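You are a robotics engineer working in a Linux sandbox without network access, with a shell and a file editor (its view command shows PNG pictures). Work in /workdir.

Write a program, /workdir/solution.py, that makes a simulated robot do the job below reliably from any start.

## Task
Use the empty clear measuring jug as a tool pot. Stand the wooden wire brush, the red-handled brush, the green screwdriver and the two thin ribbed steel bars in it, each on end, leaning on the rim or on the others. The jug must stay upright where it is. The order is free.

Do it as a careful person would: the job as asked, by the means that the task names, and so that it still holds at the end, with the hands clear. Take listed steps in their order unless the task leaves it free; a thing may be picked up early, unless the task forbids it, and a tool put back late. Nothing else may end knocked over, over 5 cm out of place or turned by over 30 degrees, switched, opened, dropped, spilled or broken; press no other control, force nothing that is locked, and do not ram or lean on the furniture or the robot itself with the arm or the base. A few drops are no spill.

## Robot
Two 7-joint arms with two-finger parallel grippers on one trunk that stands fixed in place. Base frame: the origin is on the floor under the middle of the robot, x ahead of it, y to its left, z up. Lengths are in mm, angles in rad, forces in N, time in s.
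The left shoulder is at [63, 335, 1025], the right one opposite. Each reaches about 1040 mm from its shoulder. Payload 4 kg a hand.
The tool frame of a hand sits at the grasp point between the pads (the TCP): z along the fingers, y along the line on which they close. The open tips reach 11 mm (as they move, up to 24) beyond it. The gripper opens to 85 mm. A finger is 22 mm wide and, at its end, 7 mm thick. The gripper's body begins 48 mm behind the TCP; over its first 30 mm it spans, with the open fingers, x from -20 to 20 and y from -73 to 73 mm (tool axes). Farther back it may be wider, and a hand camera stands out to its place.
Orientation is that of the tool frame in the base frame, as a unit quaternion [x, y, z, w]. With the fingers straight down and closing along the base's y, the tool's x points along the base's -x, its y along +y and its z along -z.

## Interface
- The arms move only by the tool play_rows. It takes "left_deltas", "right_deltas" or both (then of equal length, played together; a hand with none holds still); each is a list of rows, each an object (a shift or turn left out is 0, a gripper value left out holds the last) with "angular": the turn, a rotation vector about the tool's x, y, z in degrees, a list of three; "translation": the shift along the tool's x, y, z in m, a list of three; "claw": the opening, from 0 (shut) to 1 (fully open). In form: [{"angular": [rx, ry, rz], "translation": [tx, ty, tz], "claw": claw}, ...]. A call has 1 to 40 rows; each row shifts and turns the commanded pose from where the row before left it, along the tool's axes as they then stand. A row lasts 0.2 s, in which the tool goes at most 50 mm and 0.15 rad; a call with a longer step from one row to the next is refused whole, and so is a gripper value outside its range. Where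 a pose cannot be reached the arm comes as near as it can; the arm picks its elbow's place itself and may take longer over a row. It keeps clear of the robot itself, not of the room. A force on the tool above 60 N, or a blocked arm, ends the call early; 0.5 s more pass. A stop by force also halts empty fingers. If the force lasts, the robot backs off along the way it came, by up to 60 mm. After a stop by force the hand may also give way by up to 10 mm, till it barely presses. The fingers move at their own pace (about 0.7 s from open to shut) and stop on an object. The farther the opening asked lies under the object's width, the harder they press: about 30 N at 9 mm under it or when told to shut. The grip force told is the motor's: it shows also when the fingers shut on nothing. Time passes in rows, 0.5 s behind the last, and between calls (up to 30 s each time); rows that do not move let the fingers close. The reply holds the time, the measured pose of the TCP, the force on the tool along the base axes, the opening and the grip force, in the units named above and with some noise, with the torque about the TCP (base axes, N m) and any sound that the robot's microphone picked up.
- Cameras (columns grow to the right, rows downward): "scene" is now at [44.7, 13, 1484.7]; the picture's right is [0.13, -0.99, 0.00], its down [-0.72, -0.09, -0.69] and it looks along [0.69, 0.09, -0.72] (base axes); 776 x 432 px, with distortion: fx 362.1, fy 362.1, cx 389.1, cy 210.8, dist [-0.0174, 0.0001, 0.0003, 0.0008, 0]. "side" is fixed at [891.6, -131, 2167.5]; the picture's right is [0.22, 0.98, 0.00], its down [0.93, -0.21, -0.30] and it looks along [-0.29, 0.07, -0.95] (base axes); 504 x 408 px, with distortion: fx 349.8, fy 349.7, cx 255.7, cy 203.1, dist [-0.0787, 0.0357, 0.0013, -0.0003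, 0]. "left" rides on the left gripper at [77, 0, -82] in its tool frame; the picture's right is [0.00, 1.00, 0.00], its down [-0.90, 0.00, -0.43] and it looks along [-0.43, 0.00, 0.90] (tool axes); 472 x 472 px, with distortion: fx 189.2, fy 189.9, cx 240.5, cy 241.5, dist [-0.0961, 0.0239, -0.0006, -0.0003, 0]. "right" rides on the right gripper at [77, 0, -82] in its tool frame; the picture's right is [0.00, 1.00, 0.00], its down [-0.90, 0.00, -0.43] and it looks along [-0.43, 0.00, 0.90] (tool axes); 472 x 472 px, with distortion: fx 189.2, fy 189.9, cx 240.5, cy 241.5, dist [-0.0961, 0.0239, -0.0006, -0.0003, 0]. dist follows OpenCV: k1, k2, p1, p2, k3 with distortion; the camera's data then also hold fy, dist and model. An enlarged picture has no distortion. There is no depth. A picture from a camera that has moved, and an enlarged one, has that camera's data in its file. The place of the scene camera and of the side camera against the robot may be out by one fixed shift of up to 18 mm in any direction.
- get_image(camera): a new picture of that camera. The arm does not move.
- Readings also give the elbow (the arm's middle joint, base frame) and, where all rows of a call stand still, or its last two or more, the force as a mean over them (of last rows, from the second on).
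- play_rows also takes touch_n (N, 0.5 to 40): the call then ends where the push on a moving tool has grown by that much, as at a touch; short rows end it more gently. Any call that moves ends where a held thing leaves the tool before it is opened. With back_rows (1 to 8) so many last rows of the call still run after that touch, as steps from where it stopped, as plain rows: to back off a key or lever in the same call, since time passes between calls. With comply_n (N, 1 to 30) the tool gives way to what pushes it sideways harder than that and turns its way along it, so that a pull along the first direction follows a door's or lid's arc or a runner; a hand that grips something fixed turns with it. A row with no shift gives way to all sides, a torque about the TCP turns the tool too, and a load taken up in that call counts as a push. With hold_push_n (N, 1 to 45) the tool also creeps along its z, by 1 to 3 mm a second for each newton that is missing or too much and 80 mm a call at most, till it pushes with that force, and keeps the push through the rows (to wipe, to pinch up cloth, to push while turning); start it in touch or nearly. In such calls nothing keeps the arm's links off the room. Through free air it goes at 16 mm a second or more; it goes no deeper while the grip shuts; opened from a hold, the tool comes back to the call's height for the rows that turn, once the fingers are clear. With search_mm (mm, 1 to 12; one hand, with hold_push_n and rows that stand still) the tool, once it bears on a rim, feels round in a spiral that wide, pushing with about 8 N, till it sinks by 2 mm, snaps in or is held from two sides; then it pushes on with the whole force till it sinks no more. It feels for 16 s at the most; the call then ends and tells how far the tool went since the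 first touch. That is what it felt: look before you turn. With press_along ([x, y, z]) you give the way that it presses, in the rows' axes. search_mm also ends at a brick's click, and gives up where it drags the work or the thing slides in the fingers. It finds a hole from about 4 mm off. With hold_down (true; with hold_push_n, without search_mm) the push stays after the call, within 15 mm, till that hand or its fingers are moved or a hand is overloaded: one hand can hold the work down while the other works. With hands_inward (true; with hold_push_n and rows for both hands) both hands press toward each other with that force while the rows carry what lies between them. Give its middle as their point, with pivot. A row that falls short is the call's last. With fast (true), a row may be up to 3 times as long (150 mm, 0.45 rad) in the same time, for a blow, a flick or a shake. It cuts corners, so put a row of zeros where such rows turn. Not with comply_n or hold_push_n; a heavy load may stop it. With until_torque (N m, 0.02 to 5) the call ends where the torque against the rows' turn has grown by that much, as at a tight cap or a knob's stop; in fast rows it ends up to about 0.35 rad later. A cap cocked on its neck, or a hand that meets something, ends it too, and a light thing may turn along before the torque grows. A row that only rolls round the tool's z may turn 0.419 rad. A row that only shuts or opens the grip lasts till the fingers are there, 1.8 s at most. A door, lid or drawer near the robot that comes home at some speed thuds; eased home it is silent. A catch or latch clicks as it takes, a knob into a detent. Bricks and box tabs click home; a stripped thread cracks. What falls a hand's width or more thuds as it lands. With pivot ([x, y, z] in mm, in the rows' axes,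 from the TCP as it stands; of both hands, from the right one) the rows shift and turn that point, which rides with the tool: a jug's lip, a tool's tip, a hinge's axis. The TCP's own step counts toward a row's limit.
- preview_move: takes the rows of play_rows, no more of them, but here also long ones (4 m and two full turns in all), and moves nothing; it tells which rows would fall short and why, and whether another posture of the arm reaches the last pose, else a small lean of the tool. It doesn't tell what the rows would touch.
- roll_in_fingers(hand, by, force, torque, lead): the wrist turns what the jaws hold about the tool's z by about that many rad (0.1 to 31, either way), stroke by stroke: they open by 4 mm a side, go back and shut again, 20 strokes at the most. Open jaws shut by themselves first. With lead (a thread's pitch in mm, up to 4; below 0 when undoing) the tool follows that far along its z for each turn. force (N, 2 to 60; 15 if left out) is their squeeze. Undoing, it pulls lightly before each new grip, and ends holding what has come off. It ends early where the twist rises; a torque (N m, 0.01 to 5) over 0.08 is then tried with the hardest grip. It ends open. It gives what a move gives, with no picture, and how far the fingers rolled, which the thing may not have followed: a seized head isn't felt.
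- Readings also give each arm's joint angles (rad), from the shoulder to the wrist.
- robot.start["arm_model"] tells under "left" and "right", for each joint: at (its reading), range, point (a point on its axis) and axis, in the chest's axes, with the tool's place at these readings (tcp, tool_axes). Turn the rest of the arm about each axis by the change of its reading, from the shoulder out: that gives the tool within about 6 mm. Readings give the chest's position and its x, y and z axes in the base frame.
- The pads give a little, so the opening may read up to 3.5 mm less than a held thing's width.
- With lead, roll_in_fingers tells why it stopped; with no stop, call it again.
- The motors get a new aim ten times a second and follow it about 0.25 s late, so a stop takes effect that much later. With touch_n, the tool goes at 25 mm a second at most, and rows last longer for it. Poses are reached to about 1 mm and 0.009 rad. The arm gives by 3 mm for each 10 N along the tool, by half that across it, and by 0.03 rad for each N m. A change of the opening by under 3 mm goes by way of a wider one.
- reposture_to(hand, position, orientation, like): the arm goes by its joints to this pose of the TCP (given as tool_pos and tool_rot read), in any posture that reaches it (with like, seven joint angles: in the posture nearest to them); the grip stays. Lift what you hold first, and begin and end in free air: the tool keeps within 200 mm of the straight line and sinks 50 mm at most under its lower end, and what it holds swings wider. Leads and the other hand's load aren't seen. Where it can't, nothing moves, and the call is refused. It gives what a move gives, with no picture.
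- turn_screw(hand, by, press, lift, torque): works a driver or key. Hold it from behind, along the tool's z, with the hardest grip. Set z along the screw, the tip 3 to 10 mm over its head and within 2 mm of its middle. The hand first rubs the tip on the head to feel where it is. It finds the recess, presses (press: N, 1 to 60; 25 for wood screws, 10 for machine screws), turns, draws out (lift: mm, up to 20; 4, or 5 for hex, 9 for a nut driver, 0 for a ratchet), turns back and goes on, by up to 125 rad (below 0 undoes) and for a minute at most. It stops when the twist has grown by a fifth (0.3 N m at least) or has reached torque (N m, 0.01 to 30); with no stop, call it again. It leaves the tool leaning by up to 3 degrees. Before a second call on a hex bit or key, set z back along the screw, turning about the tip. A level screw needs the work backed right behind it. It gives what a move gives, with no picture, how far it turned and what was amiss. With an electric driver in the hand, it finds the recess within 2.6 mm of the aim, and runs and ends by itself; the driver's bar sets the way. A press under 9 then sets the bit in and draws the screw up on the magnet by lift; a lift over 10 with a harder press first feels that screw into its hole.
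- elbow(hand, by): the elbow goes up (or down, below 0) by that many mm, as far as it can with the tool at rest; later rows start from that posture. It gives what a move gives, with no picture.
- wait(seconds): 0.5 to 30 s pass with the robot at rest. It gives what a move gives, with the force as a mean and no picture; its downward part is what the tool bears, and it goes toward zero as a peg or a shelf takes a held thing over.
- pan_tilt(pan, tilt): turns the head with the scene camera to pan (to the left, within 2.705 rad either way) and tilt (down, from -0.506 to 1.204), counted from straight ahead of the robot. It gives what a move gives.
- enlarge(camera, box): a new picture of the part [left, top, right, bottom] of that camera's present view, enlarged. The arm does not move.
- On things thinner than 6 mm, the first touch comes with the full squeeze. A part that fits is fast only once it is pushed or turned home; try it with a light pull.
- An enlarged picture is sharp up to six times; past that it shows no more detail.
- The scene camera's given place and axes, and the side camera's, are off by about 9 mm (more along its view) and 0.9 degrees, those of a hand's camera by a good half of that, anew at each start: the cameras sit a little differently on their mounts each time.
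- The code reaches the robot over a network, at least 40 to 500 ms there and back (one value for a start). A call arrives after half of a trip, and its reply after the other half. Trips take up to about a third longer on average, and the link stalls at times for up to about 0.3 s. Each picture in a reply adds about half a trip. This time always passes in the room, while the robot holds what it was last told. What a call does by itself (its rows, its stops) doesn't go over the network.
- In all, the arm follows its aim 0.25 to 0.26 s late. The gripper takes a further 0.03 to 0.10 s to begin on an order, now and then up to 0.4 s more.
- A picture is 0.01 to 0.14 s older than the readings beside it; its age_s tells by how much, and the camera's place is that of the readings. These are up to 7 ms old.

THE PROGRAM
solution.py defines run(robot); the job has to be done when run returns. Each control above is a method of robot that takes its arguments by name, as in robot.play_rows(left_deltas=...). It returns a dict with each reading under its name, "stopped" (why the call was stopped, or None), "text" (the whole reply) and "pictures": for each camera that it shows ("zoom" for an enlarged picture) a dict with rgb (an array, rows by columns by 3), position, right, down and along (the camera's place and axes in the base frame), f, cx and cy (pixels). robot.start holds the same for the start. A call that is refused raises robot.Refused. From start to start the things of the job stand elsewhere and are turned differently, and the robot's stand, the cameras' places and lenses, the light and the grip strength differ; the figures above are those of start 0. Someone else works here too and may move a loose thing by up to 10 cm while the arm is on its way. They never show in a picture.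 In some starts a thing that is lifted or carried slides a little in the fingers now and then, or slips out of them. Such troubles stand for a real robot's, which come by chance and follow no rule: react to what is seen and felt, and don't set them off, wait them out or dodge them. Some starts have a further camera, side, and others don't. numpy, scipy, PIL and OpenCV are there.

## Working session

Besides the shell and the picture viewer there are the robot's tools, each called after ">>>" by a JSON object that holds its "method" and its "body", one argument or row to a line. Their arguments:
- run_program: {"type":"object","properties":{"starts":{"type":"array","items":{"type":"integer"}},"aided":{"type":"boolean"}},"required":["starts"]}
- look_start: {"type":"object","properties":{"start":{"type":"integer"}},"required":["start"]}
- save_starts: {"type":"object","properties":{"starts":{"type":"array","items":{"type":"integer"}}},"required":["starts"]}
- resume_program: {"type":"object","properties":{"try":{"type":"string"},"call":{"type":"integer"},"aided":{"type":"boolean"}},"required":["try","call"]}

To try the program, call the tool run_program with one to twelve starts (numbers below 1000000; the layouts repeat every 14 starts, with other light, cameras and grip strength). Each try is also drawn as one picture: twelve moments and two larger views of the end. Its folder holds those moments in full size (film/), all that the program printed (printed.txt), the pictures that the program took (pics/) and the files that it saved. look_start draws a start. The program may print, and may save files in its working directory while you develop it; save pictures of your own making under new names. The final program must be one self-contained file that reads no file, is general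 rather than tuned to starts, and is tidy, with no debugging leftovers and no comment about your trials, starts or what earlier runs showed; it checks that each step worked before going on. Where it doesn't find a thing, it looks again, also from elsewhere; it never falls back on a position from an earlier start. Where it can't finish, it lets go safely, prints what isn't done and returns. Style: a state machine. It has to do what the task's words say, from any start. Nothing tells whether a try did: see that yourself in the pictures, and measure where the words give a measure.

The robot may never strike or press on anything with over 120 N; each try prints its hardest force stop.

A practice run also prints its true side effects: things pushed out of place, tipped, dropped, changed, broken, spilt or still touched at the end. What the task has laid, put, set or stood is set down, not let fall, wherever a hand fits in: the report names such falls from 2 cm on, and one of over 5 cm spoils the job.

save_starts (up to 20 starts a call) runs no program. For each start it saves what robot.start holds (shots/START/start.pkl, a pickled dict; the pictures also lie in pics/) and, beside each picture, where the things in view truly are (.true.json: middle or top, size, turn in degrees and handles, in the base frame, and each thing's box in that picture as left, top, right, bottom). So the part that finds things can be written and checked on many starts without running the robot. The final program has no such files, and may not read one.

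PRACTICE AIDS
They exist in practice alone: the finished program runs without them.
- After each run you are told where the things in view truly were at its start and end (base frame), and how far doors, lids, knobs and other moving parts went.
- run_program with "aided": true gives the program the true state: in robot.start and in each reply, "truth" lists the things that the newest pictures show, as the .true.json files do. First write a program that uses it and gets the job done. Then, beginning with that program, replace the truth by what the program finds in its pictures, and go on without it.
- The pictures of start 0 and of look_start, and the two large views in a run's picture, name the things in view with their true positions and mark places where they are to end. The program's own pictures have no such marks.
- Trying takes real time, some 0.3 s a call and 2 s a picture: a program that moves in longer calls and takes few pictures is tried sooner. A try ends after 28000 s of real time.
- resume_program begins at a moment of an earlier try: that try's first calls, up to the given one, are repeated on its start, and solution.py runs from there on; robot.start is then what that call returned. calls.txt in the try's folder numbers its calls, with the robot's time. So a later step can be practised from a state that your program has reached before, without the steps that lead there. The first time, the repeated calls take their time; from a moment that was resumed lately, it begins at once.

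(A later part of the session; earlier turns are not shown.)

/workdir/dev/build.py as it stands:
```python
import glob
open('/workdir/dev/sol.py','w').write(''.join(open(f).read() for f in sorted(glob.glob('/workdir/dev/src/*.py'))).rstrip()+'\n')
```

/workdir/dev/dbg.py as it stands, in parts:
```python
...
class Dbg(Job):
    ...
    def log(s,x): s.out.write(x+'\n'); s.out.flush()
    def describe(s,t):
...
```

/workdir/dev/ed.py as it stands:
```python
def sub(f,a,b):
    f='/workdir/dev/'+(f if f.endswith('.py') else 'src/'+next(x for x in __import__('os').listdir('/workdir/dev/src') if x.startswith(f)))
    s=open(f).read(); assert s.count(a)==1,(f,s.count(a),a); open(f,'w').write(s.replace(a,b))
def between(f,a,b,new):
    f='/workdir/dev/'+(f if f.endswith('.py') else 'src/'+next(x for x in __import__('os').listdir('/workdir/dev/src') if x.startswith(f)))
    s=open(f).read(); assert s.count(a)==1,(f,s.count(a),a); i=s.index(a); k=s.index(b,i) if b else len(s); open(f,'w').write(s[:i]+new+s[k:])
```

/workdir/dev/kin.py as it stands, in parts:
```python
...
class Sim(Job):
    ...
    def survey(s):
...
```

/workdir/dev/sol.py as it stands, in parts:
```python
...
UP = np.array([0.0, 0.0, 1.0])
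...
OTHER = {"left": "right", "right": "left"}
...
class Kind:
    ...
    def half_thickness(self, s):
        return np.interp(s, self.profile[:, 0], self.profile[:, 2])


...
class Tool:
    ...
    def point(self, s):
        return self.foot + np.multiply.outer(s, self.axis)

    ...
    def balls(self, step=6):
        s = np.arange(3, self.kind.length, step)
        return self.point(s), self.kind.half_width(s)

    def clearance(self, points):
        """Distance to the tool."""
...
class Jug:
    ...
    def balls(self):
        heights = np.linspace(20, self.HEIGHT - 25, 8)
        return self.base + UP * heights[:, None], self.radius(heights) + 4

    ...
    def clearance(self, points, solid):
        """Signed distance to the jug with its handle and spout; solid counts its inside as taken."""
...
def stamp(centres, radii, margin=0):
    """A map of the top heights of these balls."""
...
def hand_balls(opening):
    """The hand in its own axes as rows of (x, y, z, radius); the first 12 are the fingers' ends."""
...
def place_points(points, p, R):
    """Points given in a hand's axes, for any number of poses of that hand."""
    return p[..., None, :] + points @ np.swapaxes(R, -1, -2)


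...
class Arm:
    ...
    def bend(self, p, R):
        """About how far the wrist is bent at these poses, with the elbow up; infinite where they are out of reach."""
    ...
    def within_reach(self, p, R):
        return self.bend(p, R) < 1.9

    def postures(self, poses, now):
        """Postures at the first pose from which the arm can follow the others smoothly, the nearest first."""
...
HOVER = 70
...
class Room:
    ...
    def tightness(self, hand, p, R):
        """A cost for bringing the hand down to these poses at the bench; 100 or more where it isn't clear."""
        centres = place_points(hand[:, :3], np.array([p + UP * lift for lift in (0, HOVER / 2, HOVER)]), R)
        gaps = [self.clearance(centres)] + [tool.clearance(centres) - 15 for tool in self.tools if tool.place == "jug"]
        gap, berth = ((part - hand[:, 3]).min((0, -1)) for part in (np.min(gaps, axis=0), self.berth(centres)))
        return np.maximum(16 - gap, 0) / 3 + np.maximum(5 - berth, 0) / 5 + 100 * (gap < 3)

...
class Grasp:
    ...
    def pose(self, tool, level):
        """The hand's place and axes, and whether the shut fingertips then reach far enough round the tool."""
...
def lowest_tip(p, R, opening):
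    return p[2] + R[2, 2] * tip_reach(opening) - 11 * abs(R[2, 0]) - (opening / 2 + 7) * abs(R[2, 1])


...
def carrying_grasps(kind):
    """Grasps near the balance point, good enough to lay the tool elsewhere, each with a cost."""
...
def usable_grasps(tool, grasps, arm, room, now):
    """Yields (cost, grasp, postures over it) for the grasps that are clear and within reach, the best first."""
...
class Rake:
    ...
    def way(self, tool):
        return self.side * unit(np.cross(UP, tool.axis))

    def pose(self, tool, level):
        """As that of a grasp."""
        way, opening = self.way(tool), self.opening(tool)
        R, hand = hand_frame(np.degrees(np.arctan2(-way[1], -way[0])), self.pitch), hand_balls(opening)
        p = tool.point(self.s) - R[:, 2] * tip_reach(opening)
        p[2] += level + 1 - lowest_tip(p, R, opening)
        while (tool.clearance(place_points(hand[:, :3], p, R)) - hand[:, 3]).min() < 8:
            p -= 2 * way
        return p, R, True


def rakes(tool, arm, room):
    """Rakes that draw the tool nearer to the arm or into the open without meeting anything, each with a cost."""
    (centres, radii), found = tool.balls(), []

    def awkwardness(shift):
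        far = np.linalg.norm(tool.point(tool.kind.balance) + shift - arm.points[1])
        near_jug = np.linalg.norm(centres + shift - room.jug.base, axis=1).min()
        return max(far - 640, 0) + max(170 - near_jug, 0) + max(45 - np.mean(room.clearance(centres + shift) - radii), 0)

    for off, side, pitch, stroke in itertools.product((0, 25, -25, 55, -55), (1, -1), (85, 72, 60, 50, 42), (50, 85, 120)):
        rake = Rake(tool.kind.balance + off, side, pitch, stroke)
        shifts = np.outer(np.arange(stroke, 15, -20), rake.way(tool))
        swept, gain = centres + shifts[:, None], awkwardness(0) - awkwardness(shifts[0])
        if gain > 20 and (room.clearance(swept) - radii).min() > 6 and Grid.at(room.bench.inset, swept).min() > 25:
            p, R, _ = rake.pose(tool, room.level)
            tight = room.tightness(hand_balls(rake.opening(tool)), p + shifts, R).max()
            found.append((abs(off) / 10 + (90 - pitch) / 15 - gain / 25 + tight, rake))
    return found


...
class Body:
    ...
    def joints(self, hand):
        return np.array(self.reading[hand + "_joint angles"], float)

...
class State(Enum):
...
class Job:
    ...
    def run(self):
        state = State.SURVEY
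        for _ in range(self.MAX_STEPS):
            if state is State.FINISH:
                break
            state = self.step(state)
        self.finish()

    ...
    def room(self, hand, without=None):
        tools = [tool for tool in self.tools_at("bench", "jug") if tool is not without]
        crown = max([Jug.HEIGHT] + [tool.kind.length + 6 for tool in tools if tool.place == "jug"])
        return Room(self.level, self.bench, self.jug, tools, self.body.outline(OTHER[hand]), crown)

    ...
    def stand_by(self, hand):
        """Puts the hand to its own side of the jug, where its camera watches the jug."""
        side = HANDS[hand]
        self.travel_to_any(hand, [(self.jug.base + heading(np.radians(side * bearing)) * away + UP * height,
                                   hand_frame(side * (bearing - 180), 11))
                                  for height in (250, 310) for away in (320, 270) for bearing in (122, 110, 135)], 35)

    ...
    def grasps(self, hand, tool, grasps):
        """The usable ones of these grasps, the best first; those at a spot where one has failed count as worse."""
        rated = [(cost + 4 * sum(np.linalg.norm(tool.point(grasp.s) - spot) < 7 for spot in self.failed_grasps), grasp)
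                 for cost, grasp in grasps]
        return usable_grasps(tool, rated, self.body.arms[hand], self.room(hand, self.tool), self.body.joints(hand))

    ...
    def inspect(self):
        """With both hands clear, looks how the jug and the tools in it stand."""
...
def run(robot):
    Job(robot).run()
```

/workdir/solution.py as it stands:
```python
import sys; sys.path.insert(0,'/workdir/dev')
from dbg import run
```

```bash
cd /workdir/dev; cat > t_rake.py <<'E'
from kin import *
ims=[]
for a in [(6,2),(5,3),(2,5),(10,5),(12,6),(9,8)]:
    j=Sim(*a); j.survey()
    im=cv2.cvtColor(np.clip(j.bench.heights*2+60*(j.bench.heights>0)+30*j.bench.top,0,255).astype(np.uint8),cv2.COLOR_GRAY2BGR)
    for t in j.tools: im[stamp(*t.balls())>0]=(0,255,255)
    im[stamp(*j.jug.balls())>0]=(255,0,0); ims.append(im[::-1,::-1][60:380,80:-80])
    for t in j.tools:
        j.tool=t; h='left' if t.point(100)[1]>0 else 'right'; arm=j.body.arms[h]; room=j.room(h,t); room.other_arm=()
        if next(usable_grasps(t,carrying_grasps(t.kind),arm,room,j.body.joints(h)),None): continue
        rk=rakes(t,arm,room); r=[k for c,k in rk if arm.within_reach(k.pose(t,room.level)[0]+UP*HOVER,k.pose(t,room.level)[1])]
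        print(a,t.kind.name[:5],t.point(t.kind.length/2)[:2],'rakes',len(rk),'clear',sum(c<50 for c,k in rk),'reach',len(r),'both',sum(c<50 and k in r for c,k in rk),'gap',(room.clearance(t.balls()[0])-t.balls()[1]).min().round())
cv2.imwrite('/workdir/pics/a.png',np.vstack([np.hstack(ims[i:i+2]) for i in(0,2,4)]))
E
python t_rake.py
```

```text
(6, 2) steel [778.1   1.6] rakes 0 clear 0 reach 0 both 0 gap 19.0
(5, 3) wire  [ 869.8 -397.5] rakes 25 clear 22 reach 10 both 7 gap 28.0
(2, 5) wire  [ 878.7 -348.6] rakes 25 clear 20 reach 10 both 5 gap 31.0
(10, 5) wire  [ 870.  -335.3] rakes 25 clear 19 reach 10 both 4 gap 20.0
(12, 6) green [948.8 332.9] rakes 25 clear 20 reach 0 both 0 gap 31.0
(12, 6) steel [853.7 -61.9] rakes 0 clear 0 reach 0 both 0 gap 31.0
(9, 8) wire  [ 932.3 -367.3] rakes 25 clear 16 reach 0 both 0 gap 28.0
(9, 8) steel [ 819.  -276.4] rakes 75 clear 75 reach 48 both 48 gap 31.0
```

View /workdir/pics/a.png

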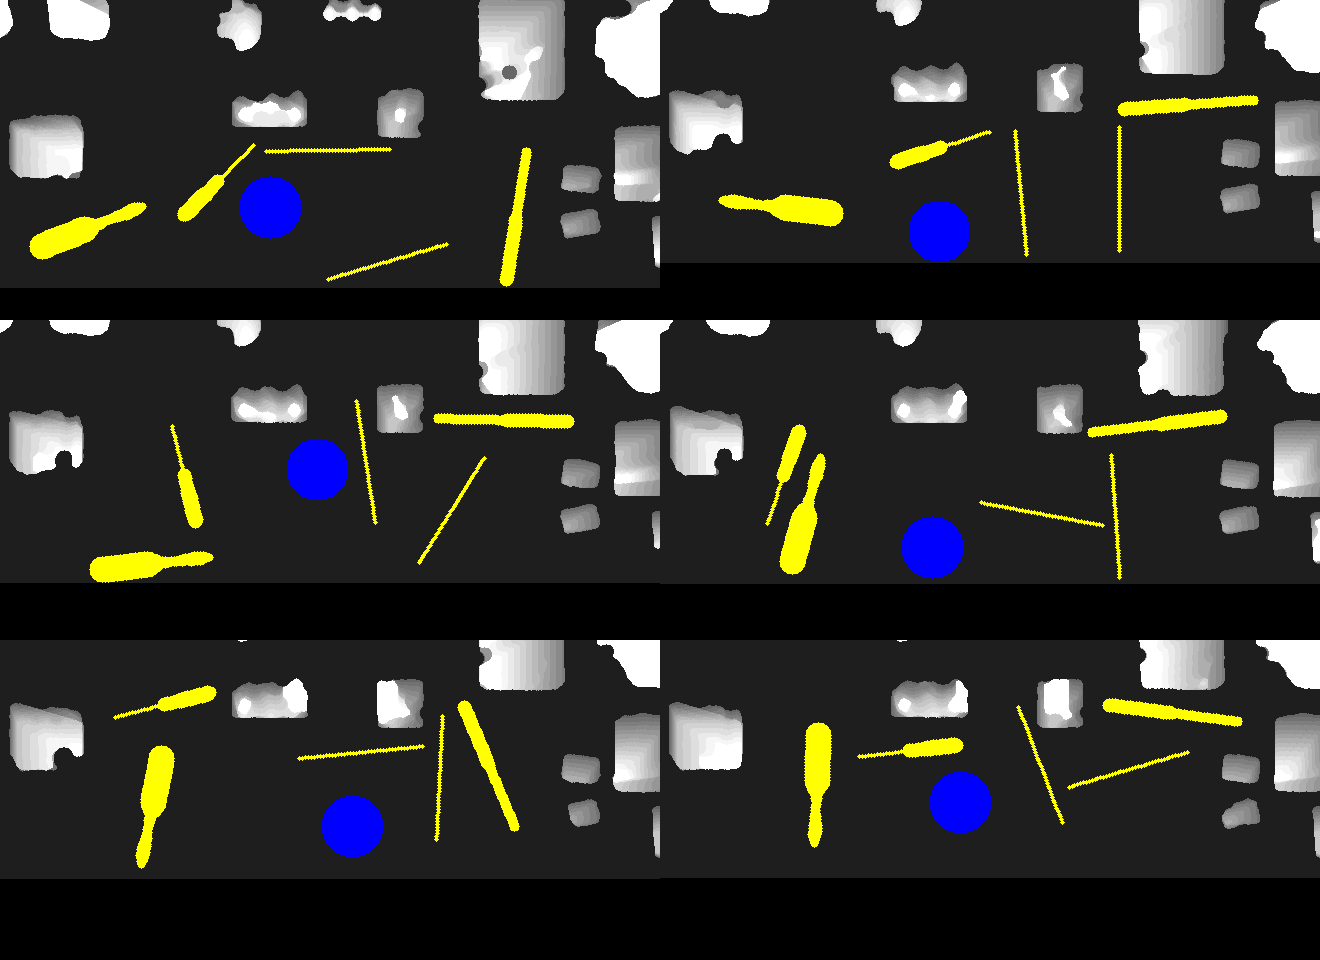

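```bash
cd /workdir/dev; python - <<'E'
from ed import *
sub('50',"itertools.product((0, 25, -25, 55, -55), (1, -1), (85, 72, 60, 50, 42), (50, 85, 120)):","itertools.product(range(-90, 61, 30), (1, -1), (85, 70, 57, 46, 37, 30), (35, 70, 110)):")
E
python build.py; cat >> t_rake.py <<'E'
j=Sim(5,3); j.survey(); t=j.tool=j.tools[2]; h='right'; arm=j.body.arms[h]; room=j.room(h,t); room.other_arm=()
for c,k in sorted(rakes(t,arm,room),key=lambda x:x[0]):
    p,R,_=k.pose(t,room.level)
    if c<50 and k.s==165 and arm.within_reach(p+UP*HOVER,R): print(round(c),k,p,arm.bend(p,R),arm.bend(p+UP*HOVER,R),len(arm.postures([(p+UP*HOVER,R)],j.body.joints(h))),len(arm.postures([(p+UP*HOVER,R),(p,R)],j.body.joints(h))))
E
python t_rake.py
```

```text
(6, 2) steel [778.1   1.6] rakes 0 clear 0 reach 0 both 0 gap 19.0
(5, 3) wire  [ 869.8 -397.5] rakes 72 clear 48 reach 42 both 18 gap 28.0
(2, 5) wire  [ 878.7 -348.6] rakes 36 clear 24 reach 17 both 6 gap 31.0
(10, 5) wire  [ 870.  -335.3] rakes 72 clear 43 reach 40 both 13 gap 20.0
(12, 6) green [948.8 332.9] rakes 72 clear 60 reach 12 both 9 gap 31.0
(12, 6) steel [853.7 -61.9] rakes 0 clear 0 reach 0 both 0 gap 31.0
(9, 8) wire  [ 932.3 -367.3] rakes 36 clear 20 reach 0 both 0 gap 28.0
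(9, 8) steel [ 819.  -276.4] rakes 108 clear 108 reach 84 both 84 gap 31.0
0 Rake(s=165, side=1, pitch=57, stroke=70) [ 918.7 -362.   926.4] 0.9136956674196225 1.1523761172973024 2 2
1 Rake(s=165, side=1, pitch=57, stroke=35) [ 918.7 -362.   926.4] 0.9136956674196225 1.1523761172973024 2 2
2 Rake(s=165, side=1, pitch=46, stroke=35) [ 925.7 -361.5  925.7] 0.4780117351543347 0.6421139215190917 3 3
2 Rake(s=165, side=1, pitch=46, stroke=70) [ 925.7 -361.5  925.7] 0.4780117351543347 0.6421139215190917 3 3
```

```bash
cd /workdir/dev; python kin.py all f | cut -c1-170 | grep -v ' ok '; python - <<'E'
from kin import *
j=Sim(5,3); j.run(); t=j.tool=j.tools[2]; h='right'; arm=j.body.arms[h]; room=j.room(h,t)
if t.place!='jug':
    for c,k in sorted(rakes(t,arm,room),key=lambda x:x[0])[:40]:
        p,R,_=k.pose(t,room.level); hand=hand_balls(55)
        if arm.within_reach(p+UP*70,R): print(round(c),k,room.tightness(hand,p,R),(place_points(hand[12:, :3], p, R)[:, 2] - hand[12:, 3]).min() - room.level,len(arm.postures([(p+UP*HOVER,R),(p,R)],j.body.joints(h))))
E
```

```text
6/2 FAIL t281 len9 fl1 hi20 off0 cpu17 c[3, 2, 2, 8] V lGcr lRcr rWcr rScr[Not done: not in the jug: stee]
5/3 FAIL t241 len8 fl1 hi20 off2 cpu13 c[3, 9, 2, 2] V lGcr lRcr rSc[the elbow can't keep to the wa]!cr rScr[Not done: not in the jug: wire]
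2/5 FAIL t292 len9 fl1 hi15 off0 cpu14 c[3, 7, 1, 4] V rS~D lGcr lRcr rScr rScr[Not done: not in the jug: wire]
12/6 FAIL t376 len13 fl3 hi27 off0 cpu22 c[3, 7, 4, 8] V lG~K lR~D lG~D lGcr lRcr rW~D rWcr rScr[Not done: not in the jug: stee]
9/8 FAIL t385 len12 fl3 hi12 off0 cpu22 c[3, 7, 2, 2] V rS~D lG~D lGcr lR~D lRcr rS~K rS~D rScr rScr[Not done: not in the jug: wire]
7 of 12
-1 Rake(s=165, side=1, pitch=57, stroke=70) 121.33155486630811 30.229989938540143 2
1 Rake(s=165, side=1, pitch=57, stroke=35) 121.33155486630811 30.229989938540143 2
1 Rake(s=165, side=1, pitch=46, stroke=70) 126.83333333333333 25.671579209129618 3
2 Rake(s=165, side=1, pitch=46, stroke=35) 126.83333333333333 25.671579209129618 3
2 Rake(s=195, side=1, pitch=57, stroke=70) 125.7824665552471 30.229989938540143 2
4 Rake(s=195, side=1, pitch=46, stroke=70) 125.36881647181455 25.671579209129618 3
4 Rake(s=195, side=1, pitch=57, stroke=35) 125.7824665552471 30.229989938540143 2
5 Rake(s=195, side=1, pitch=46, stroke=35) 125.36881647181455 25.671579209129618 3
5 Rake(s=135, side=1, pitch=46, stroke=35) 125.36881647181454 25.671579209129618 2
5 Rake(s=135, side=1, pitch=46, stroke=70) 125.36881647181454 25.671579209129618 2
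5 Rake(s=225, side=1, pitch=57, stroke=70) 118.25276311829283 30.229989938540143 1
6 Rake(s=225, side=1, pitch=46, stroke=70) 126.83333333333333 25.671579209129618 3
7 Rake(s=225, side=1, pitch=57, stroke=35) 118.25276311829283 30.229989938540143 1
8 Rake(s=225, side=1, pitch=46, stroke=35) 126.83333333333333 25.671579209129618 3
```

```bash
cd /workdir/dev; python - <<'E'
from ed import *
sub('50',"        p[2] += level + 1 - lowest_tip(p, R, opening)\n","        p[2] += max(level + 1, tool.point(self.s)[2] - tool.kind.half_thickness(self.s) - 6) - lowest_tip(p, R, opening)\n")
E
python build.py; cat > exp_rake.py <<'E'
from dbg import *
import inspect
exec(inspect.getsource(sol.rakes).replace('gain > 20','gain > -30 and pitch<=60 and stroke==70'),sol.__dict__)
class R(Dbg):
    def choose(s):
        for t in s.tools:
            if t.attempts or t.place!='bench': continue
            t.attempts=1; s.tool=t; h='left' if t.point(120)[1]>0 else 'right'; s.stand_by(OTHER[h])
            for c,k,post in s.grasps(h,t,sol.rakes(t,s.body.arms[h],s.room(h,t))):
                s.hand,s.grasp,s.postures,s.direct=h,k,post,False; s.log('BEFORE '+s.describe(t)+f' way{k.way(t)}'); return State.REACH
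        return State.FINISH
def run(robot): R(robot).run()
E
printf "import sys; sys.path.insert(0,'/workdir/dev')\nfrom exp_rake import run\n" > ../solution.py
```

```text
(no output)
```

>>> {"method": "run_program", "body": {
  "starts": [13,9,3],
  "aided": true
}}

```text
start 13: the program ran to its end; ended at 73 s after 24 calls; force stops 0; side effects: none; picture: runs/020_start13/film.png
truly, at the start (base frame, mm): wire brush middle [701.0, -440.0, 920.0], turned 19.0 degrees; measuring jug middle [620.0, 19.0, 972.0], turned 101.0 degrees; grease brush middle [629.0, 487.0, 908.0], turned -9.0 degrees; cross screwdriver middle [921.0, 260.0, 915.0], turned -63.0 degrees; ribbed cross bar middle [660.0, -231.0, 904.0], turned 150.0 degrees; ribbed cross bar middle [734.0, -126.0, 904.0], turned -173.0 degrees
truly, at the end (base frame, mm): wire brush middle [701.0, -440.0, 920.0], turned 19.0 degrees; measuring jug middle [620.0, 19.0, 972.0], turned 101.0 degrees; grease brush middle [629.0, 487.0, 908.0], turned -9.0 degrees; cross screwdriver middle [921.0, 260.0, 915.0], turned -63.0 degrees; ribbed cross bar middle [660.0, -231.0, 904.0], turned 150.0 degrees; ribbed cross bar middle [734.0, -126.0, 904.0], turned -173.0 degrees; steel test coupon middle [678.0, -550.0, 905.0], turned -80.0 degrees
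truly, parts that move: left workbench drawer slides from 0 (shut) to 415 (open) mm: 0 at the start, 0 to 0 on the way, 0 at the end; vice jaw slides from 0 (shut) to 80 (open) mm: -0 at the start, -0 to -0 on the way, -0 at the end; vice screw bar turns from 0 (shut) to 200 (open) degrees: -0 at the start, -0 to -0 on the way, -0 at the end
Not done: not in the jug: green screwdriver, red-handled brush, wire brush, steel bar, steel bar.

start 9: the program ran to its end; ended at 139 s after 56 calls; force stops 0; side effects: none; picture: runs/020_start9/film.png
truly, at the start (base frame, mm): wire brush middle [807.0, -369.0, 920.0], turned 30.0 degrees; measuring jug middle [785.0, 50.0, 972.0], turned 0.0 degrees; grease brush middle [703.0, 457.0, 908.0], turned 48.0 degrees; cross screwdriver middle [725.0, 196.0, 915.0], turned -26.0 degrees; ribbed cross bar middle [651.0, -184.0, 904.0], turned 86.0 degrees; ribbed cross bar middle [816.0, -140.0, 904.0], turned -149.0 degrees
truly, at the end (base frame, mm): wire brush middle [777.0, -321.0, 920.0], turned 34.0 degrees; measuring jug middle [785.0, 50.0, 972.0], turned 0.0 degrees; grease brush middle [703.0, 457.0, 908.0], turned 48.0 degrees; cross screwdriver middle [730.0, 207.0, 916.0], turned -28.0 degrees; ribbed cross bar middle [651.0, -184.0, 904.0], turned 86.0 degrees; ribbed cross bar middle [816.0, -140.0, 904.0], turned -149.0 degrees; spattered gas nozzle middle [948.0, -140.0, 1022.0], turned 0.0 degrees; steel test coupon middle [728.0, -500.0, 905.0], turned -80.0 degrees; rebar offcut middle [835.0, 560.0, 912.0], turned -93.0 degrees; bending pin middle [948.0, 170.0, 965.0], turned 0.0 degrees; rebar offcut middle [857.0, 560.0, 912.0], turned -91.0 degrees; left workbench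 drawer middle [795.0, 404.0, 778.0], slid to 0.0 (shut 0.0, open 415.0); offcut tin middle [868.0, 560.0, 925.0], turned -90.0 degrees; steel test coupon middle [818.0, -500.0, 905.0], turned -97.0 degrees; rebar offcut middle [879.0, 560.0, 912.0], turned -89.0 degrees
truly, parts that move: left workbench drawer slides from 0 (shut) to 415 (open) mm: 0 at the start, 0 to 0 on the way, 0 at the end; vice jaw slides from 0 (shut) to 80 (open) mm: -0 at the start, -0 to -0 on the way, -0 at the end; vice screw bar turns from 0 (shut) to 200 (open) degrees: -0 at the start, -0 to -0 on the way, -0 at the end; parts scale tare button slides from 0 (shut) to 2 (open) mm: -0 at the start, -0 to -0 on the way, -0 at the end; right workbench drawer slides from 0 (shut) to 415 (open) mm: 0 at the start, 0 to 0 on the way, 0 at the end; bench grinder switch turns from -7 (shut) to 7 (open) degrees: -7 at the start, -7 to -7 on the way, -7 at the end; bench grinder wheels turns from 0 (shut) to 180 (open) degrees: 0 at the start, 0 to 0 on the way, 0 at the end
Not done: not in the jug: green screwdriver, red-handled brush, wire brush, steel bar, steel bar.

start 3: the program ran to its end; ended at 174 s after 75 calls; force stops 0; side effects: none; picture: runs/020_start3/film.png
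truly, at the start (base frame, mm): wire brush middle [669.0, -465.0, 920.0], turned -178.0 degrees; measuring jug middle [696.0, 44.0, 972.0], turned 35.0 degrees; grease brush middle [694.0, 316.0, 908.0], turned 84.0 degrees; cross screwdriver middle [813.0, 310.0, 915.0], turned 93.0 degrees; ribbed cross bar middle [721.0, -390.0, 904.0], turned -177.0 degrees; ribbed cross bar middle [668.0, -114.0, 904.0], turned -163.0 degrees
truly, at the end (base frame, mm): wire brush middle [669.0, -465.0, 920.0], turned -178.0 degrees; measuring jug middle [696.0, 44.0, 972.0], turned 35.0 degrees; grease brush middle [638.0, 309.0, 908.0], turned 115.0 degrees; cross screwdriver middle [766.0, 307.0, 915.0], turned 86.0 degrees; ribbed cross bar middle [717.0, -324.0, 904.0], turned -176.0 degrees; ribbed cross bar middle [668.0, -114.0, 904.0], turned -163.0 degrees; spattered gas nozzle middle [898.0, -190.0, 1022.0], turned 0.0 degrees; rebar offcut middle [785.0, 510.0, 912.0], turned -93.0 degrees; rebar offcut middle [807.0, 510.0, 912.0], turned -91.0 degrees; steel test coupon middle [678.0, -550.0, 905.0], turned -80.0 degrees; offcut tin middle [818.0, 510.0, 925.0], turned -90.0 degrees; left workbench drawer middle [745.0, 354.0, 778.0], slid to 0.0 (shut 0.0, open 415.0); vice jaw middle [558.0, 710.0, 970.0], slid to -0.0 (shut 0.0, open 80.0); rebar offcut middle [829.0, 510.0, 912.0], turned -89.0 degrees
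truly, parts that move: left workbench drawer slides from 0 (shut) to 415 (open) mm: 0 at the start, 0 to 0 on the way, 0 at the end; vice jaw slides from 0 (shut) to 80 (open) mm: -0 at the start, -0 to -0 on the way, -0 at the end; vice screw bar turns from 0 (shut) to 200 (open) degrees: -0 at the start, -0 to -0 on the way, -0 at the end; right workbench drawer slides from 0 (shut) to 415 (open) mm: 0 at the start, 0 to 0 on the way, 0 at the end; bench grinder switch turns from -7 (shut) to 7 (open) degrees: -7 at the start, -7 to -7 on the way, -7 at the end; parts scale tare button slides from 0 (shut) to 2 (open) mm: -0 at the start, -0 to -0 on the way, -0 at the end
Not done: not in the jug: green screwdriver, red-handled brush, wire brush, steel bar, steel bar.
```

```bash
cd /workdir; ls; ls dev dev/src; cat solution.py; cat /tmp/sol_wrap.py; wc -l dev/sol.py; ls runs | tail -20
```

```text
dev
pics
runs
shots
solution.py
start0
dev:
__pycache__
build.py
dbg.py
ed.py
endv.py
exp_rake.py
exp_rows.py
geo1.py
geo2.py
kin.py
klib.py
maps
mk_maps.py
ov.py
rp.py
sheet.py
sol.py
sol011.py
sol016.py
sol018.py
src
summ.py
t_arr.py
t_cal.py
t_col.py
t_det.py
t_end.py
t_g.py
t_grip.py
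t_h.py
t_ik.py
t_look.py
t_ly.py
t_map.py
t_multi.sh
t_ov.py
t_plan.py
t_rake.py
t_ref.py
t_ref2.py
t_st.py
t_stand.py
t_why.py
t_wire.py
tool_overview.py
viewlog.py
viewmany.py

dev/src:
00_head.py
10_view.py
20_tools.py
30_jug.py
35_bench.py
40_arm.py
50_plan.py
60_body.py
70_job.py
import sys; sys.path.insert(0,'/workdir/dev')
from exp_rake import run
import sys; sys.path.insert(0,'/workdir/dev')
from dbg import run
1792 dev/sol.py
016_start13
016_start3
016_start9
017_start10
017_start12
017_start13
017_start9
018_start28
018_start29
019_start30
019_start31
019_start32
019_start33
019_start34
019_start35
019_start36
019_start39
020_start13
020_start3
020_start9
```

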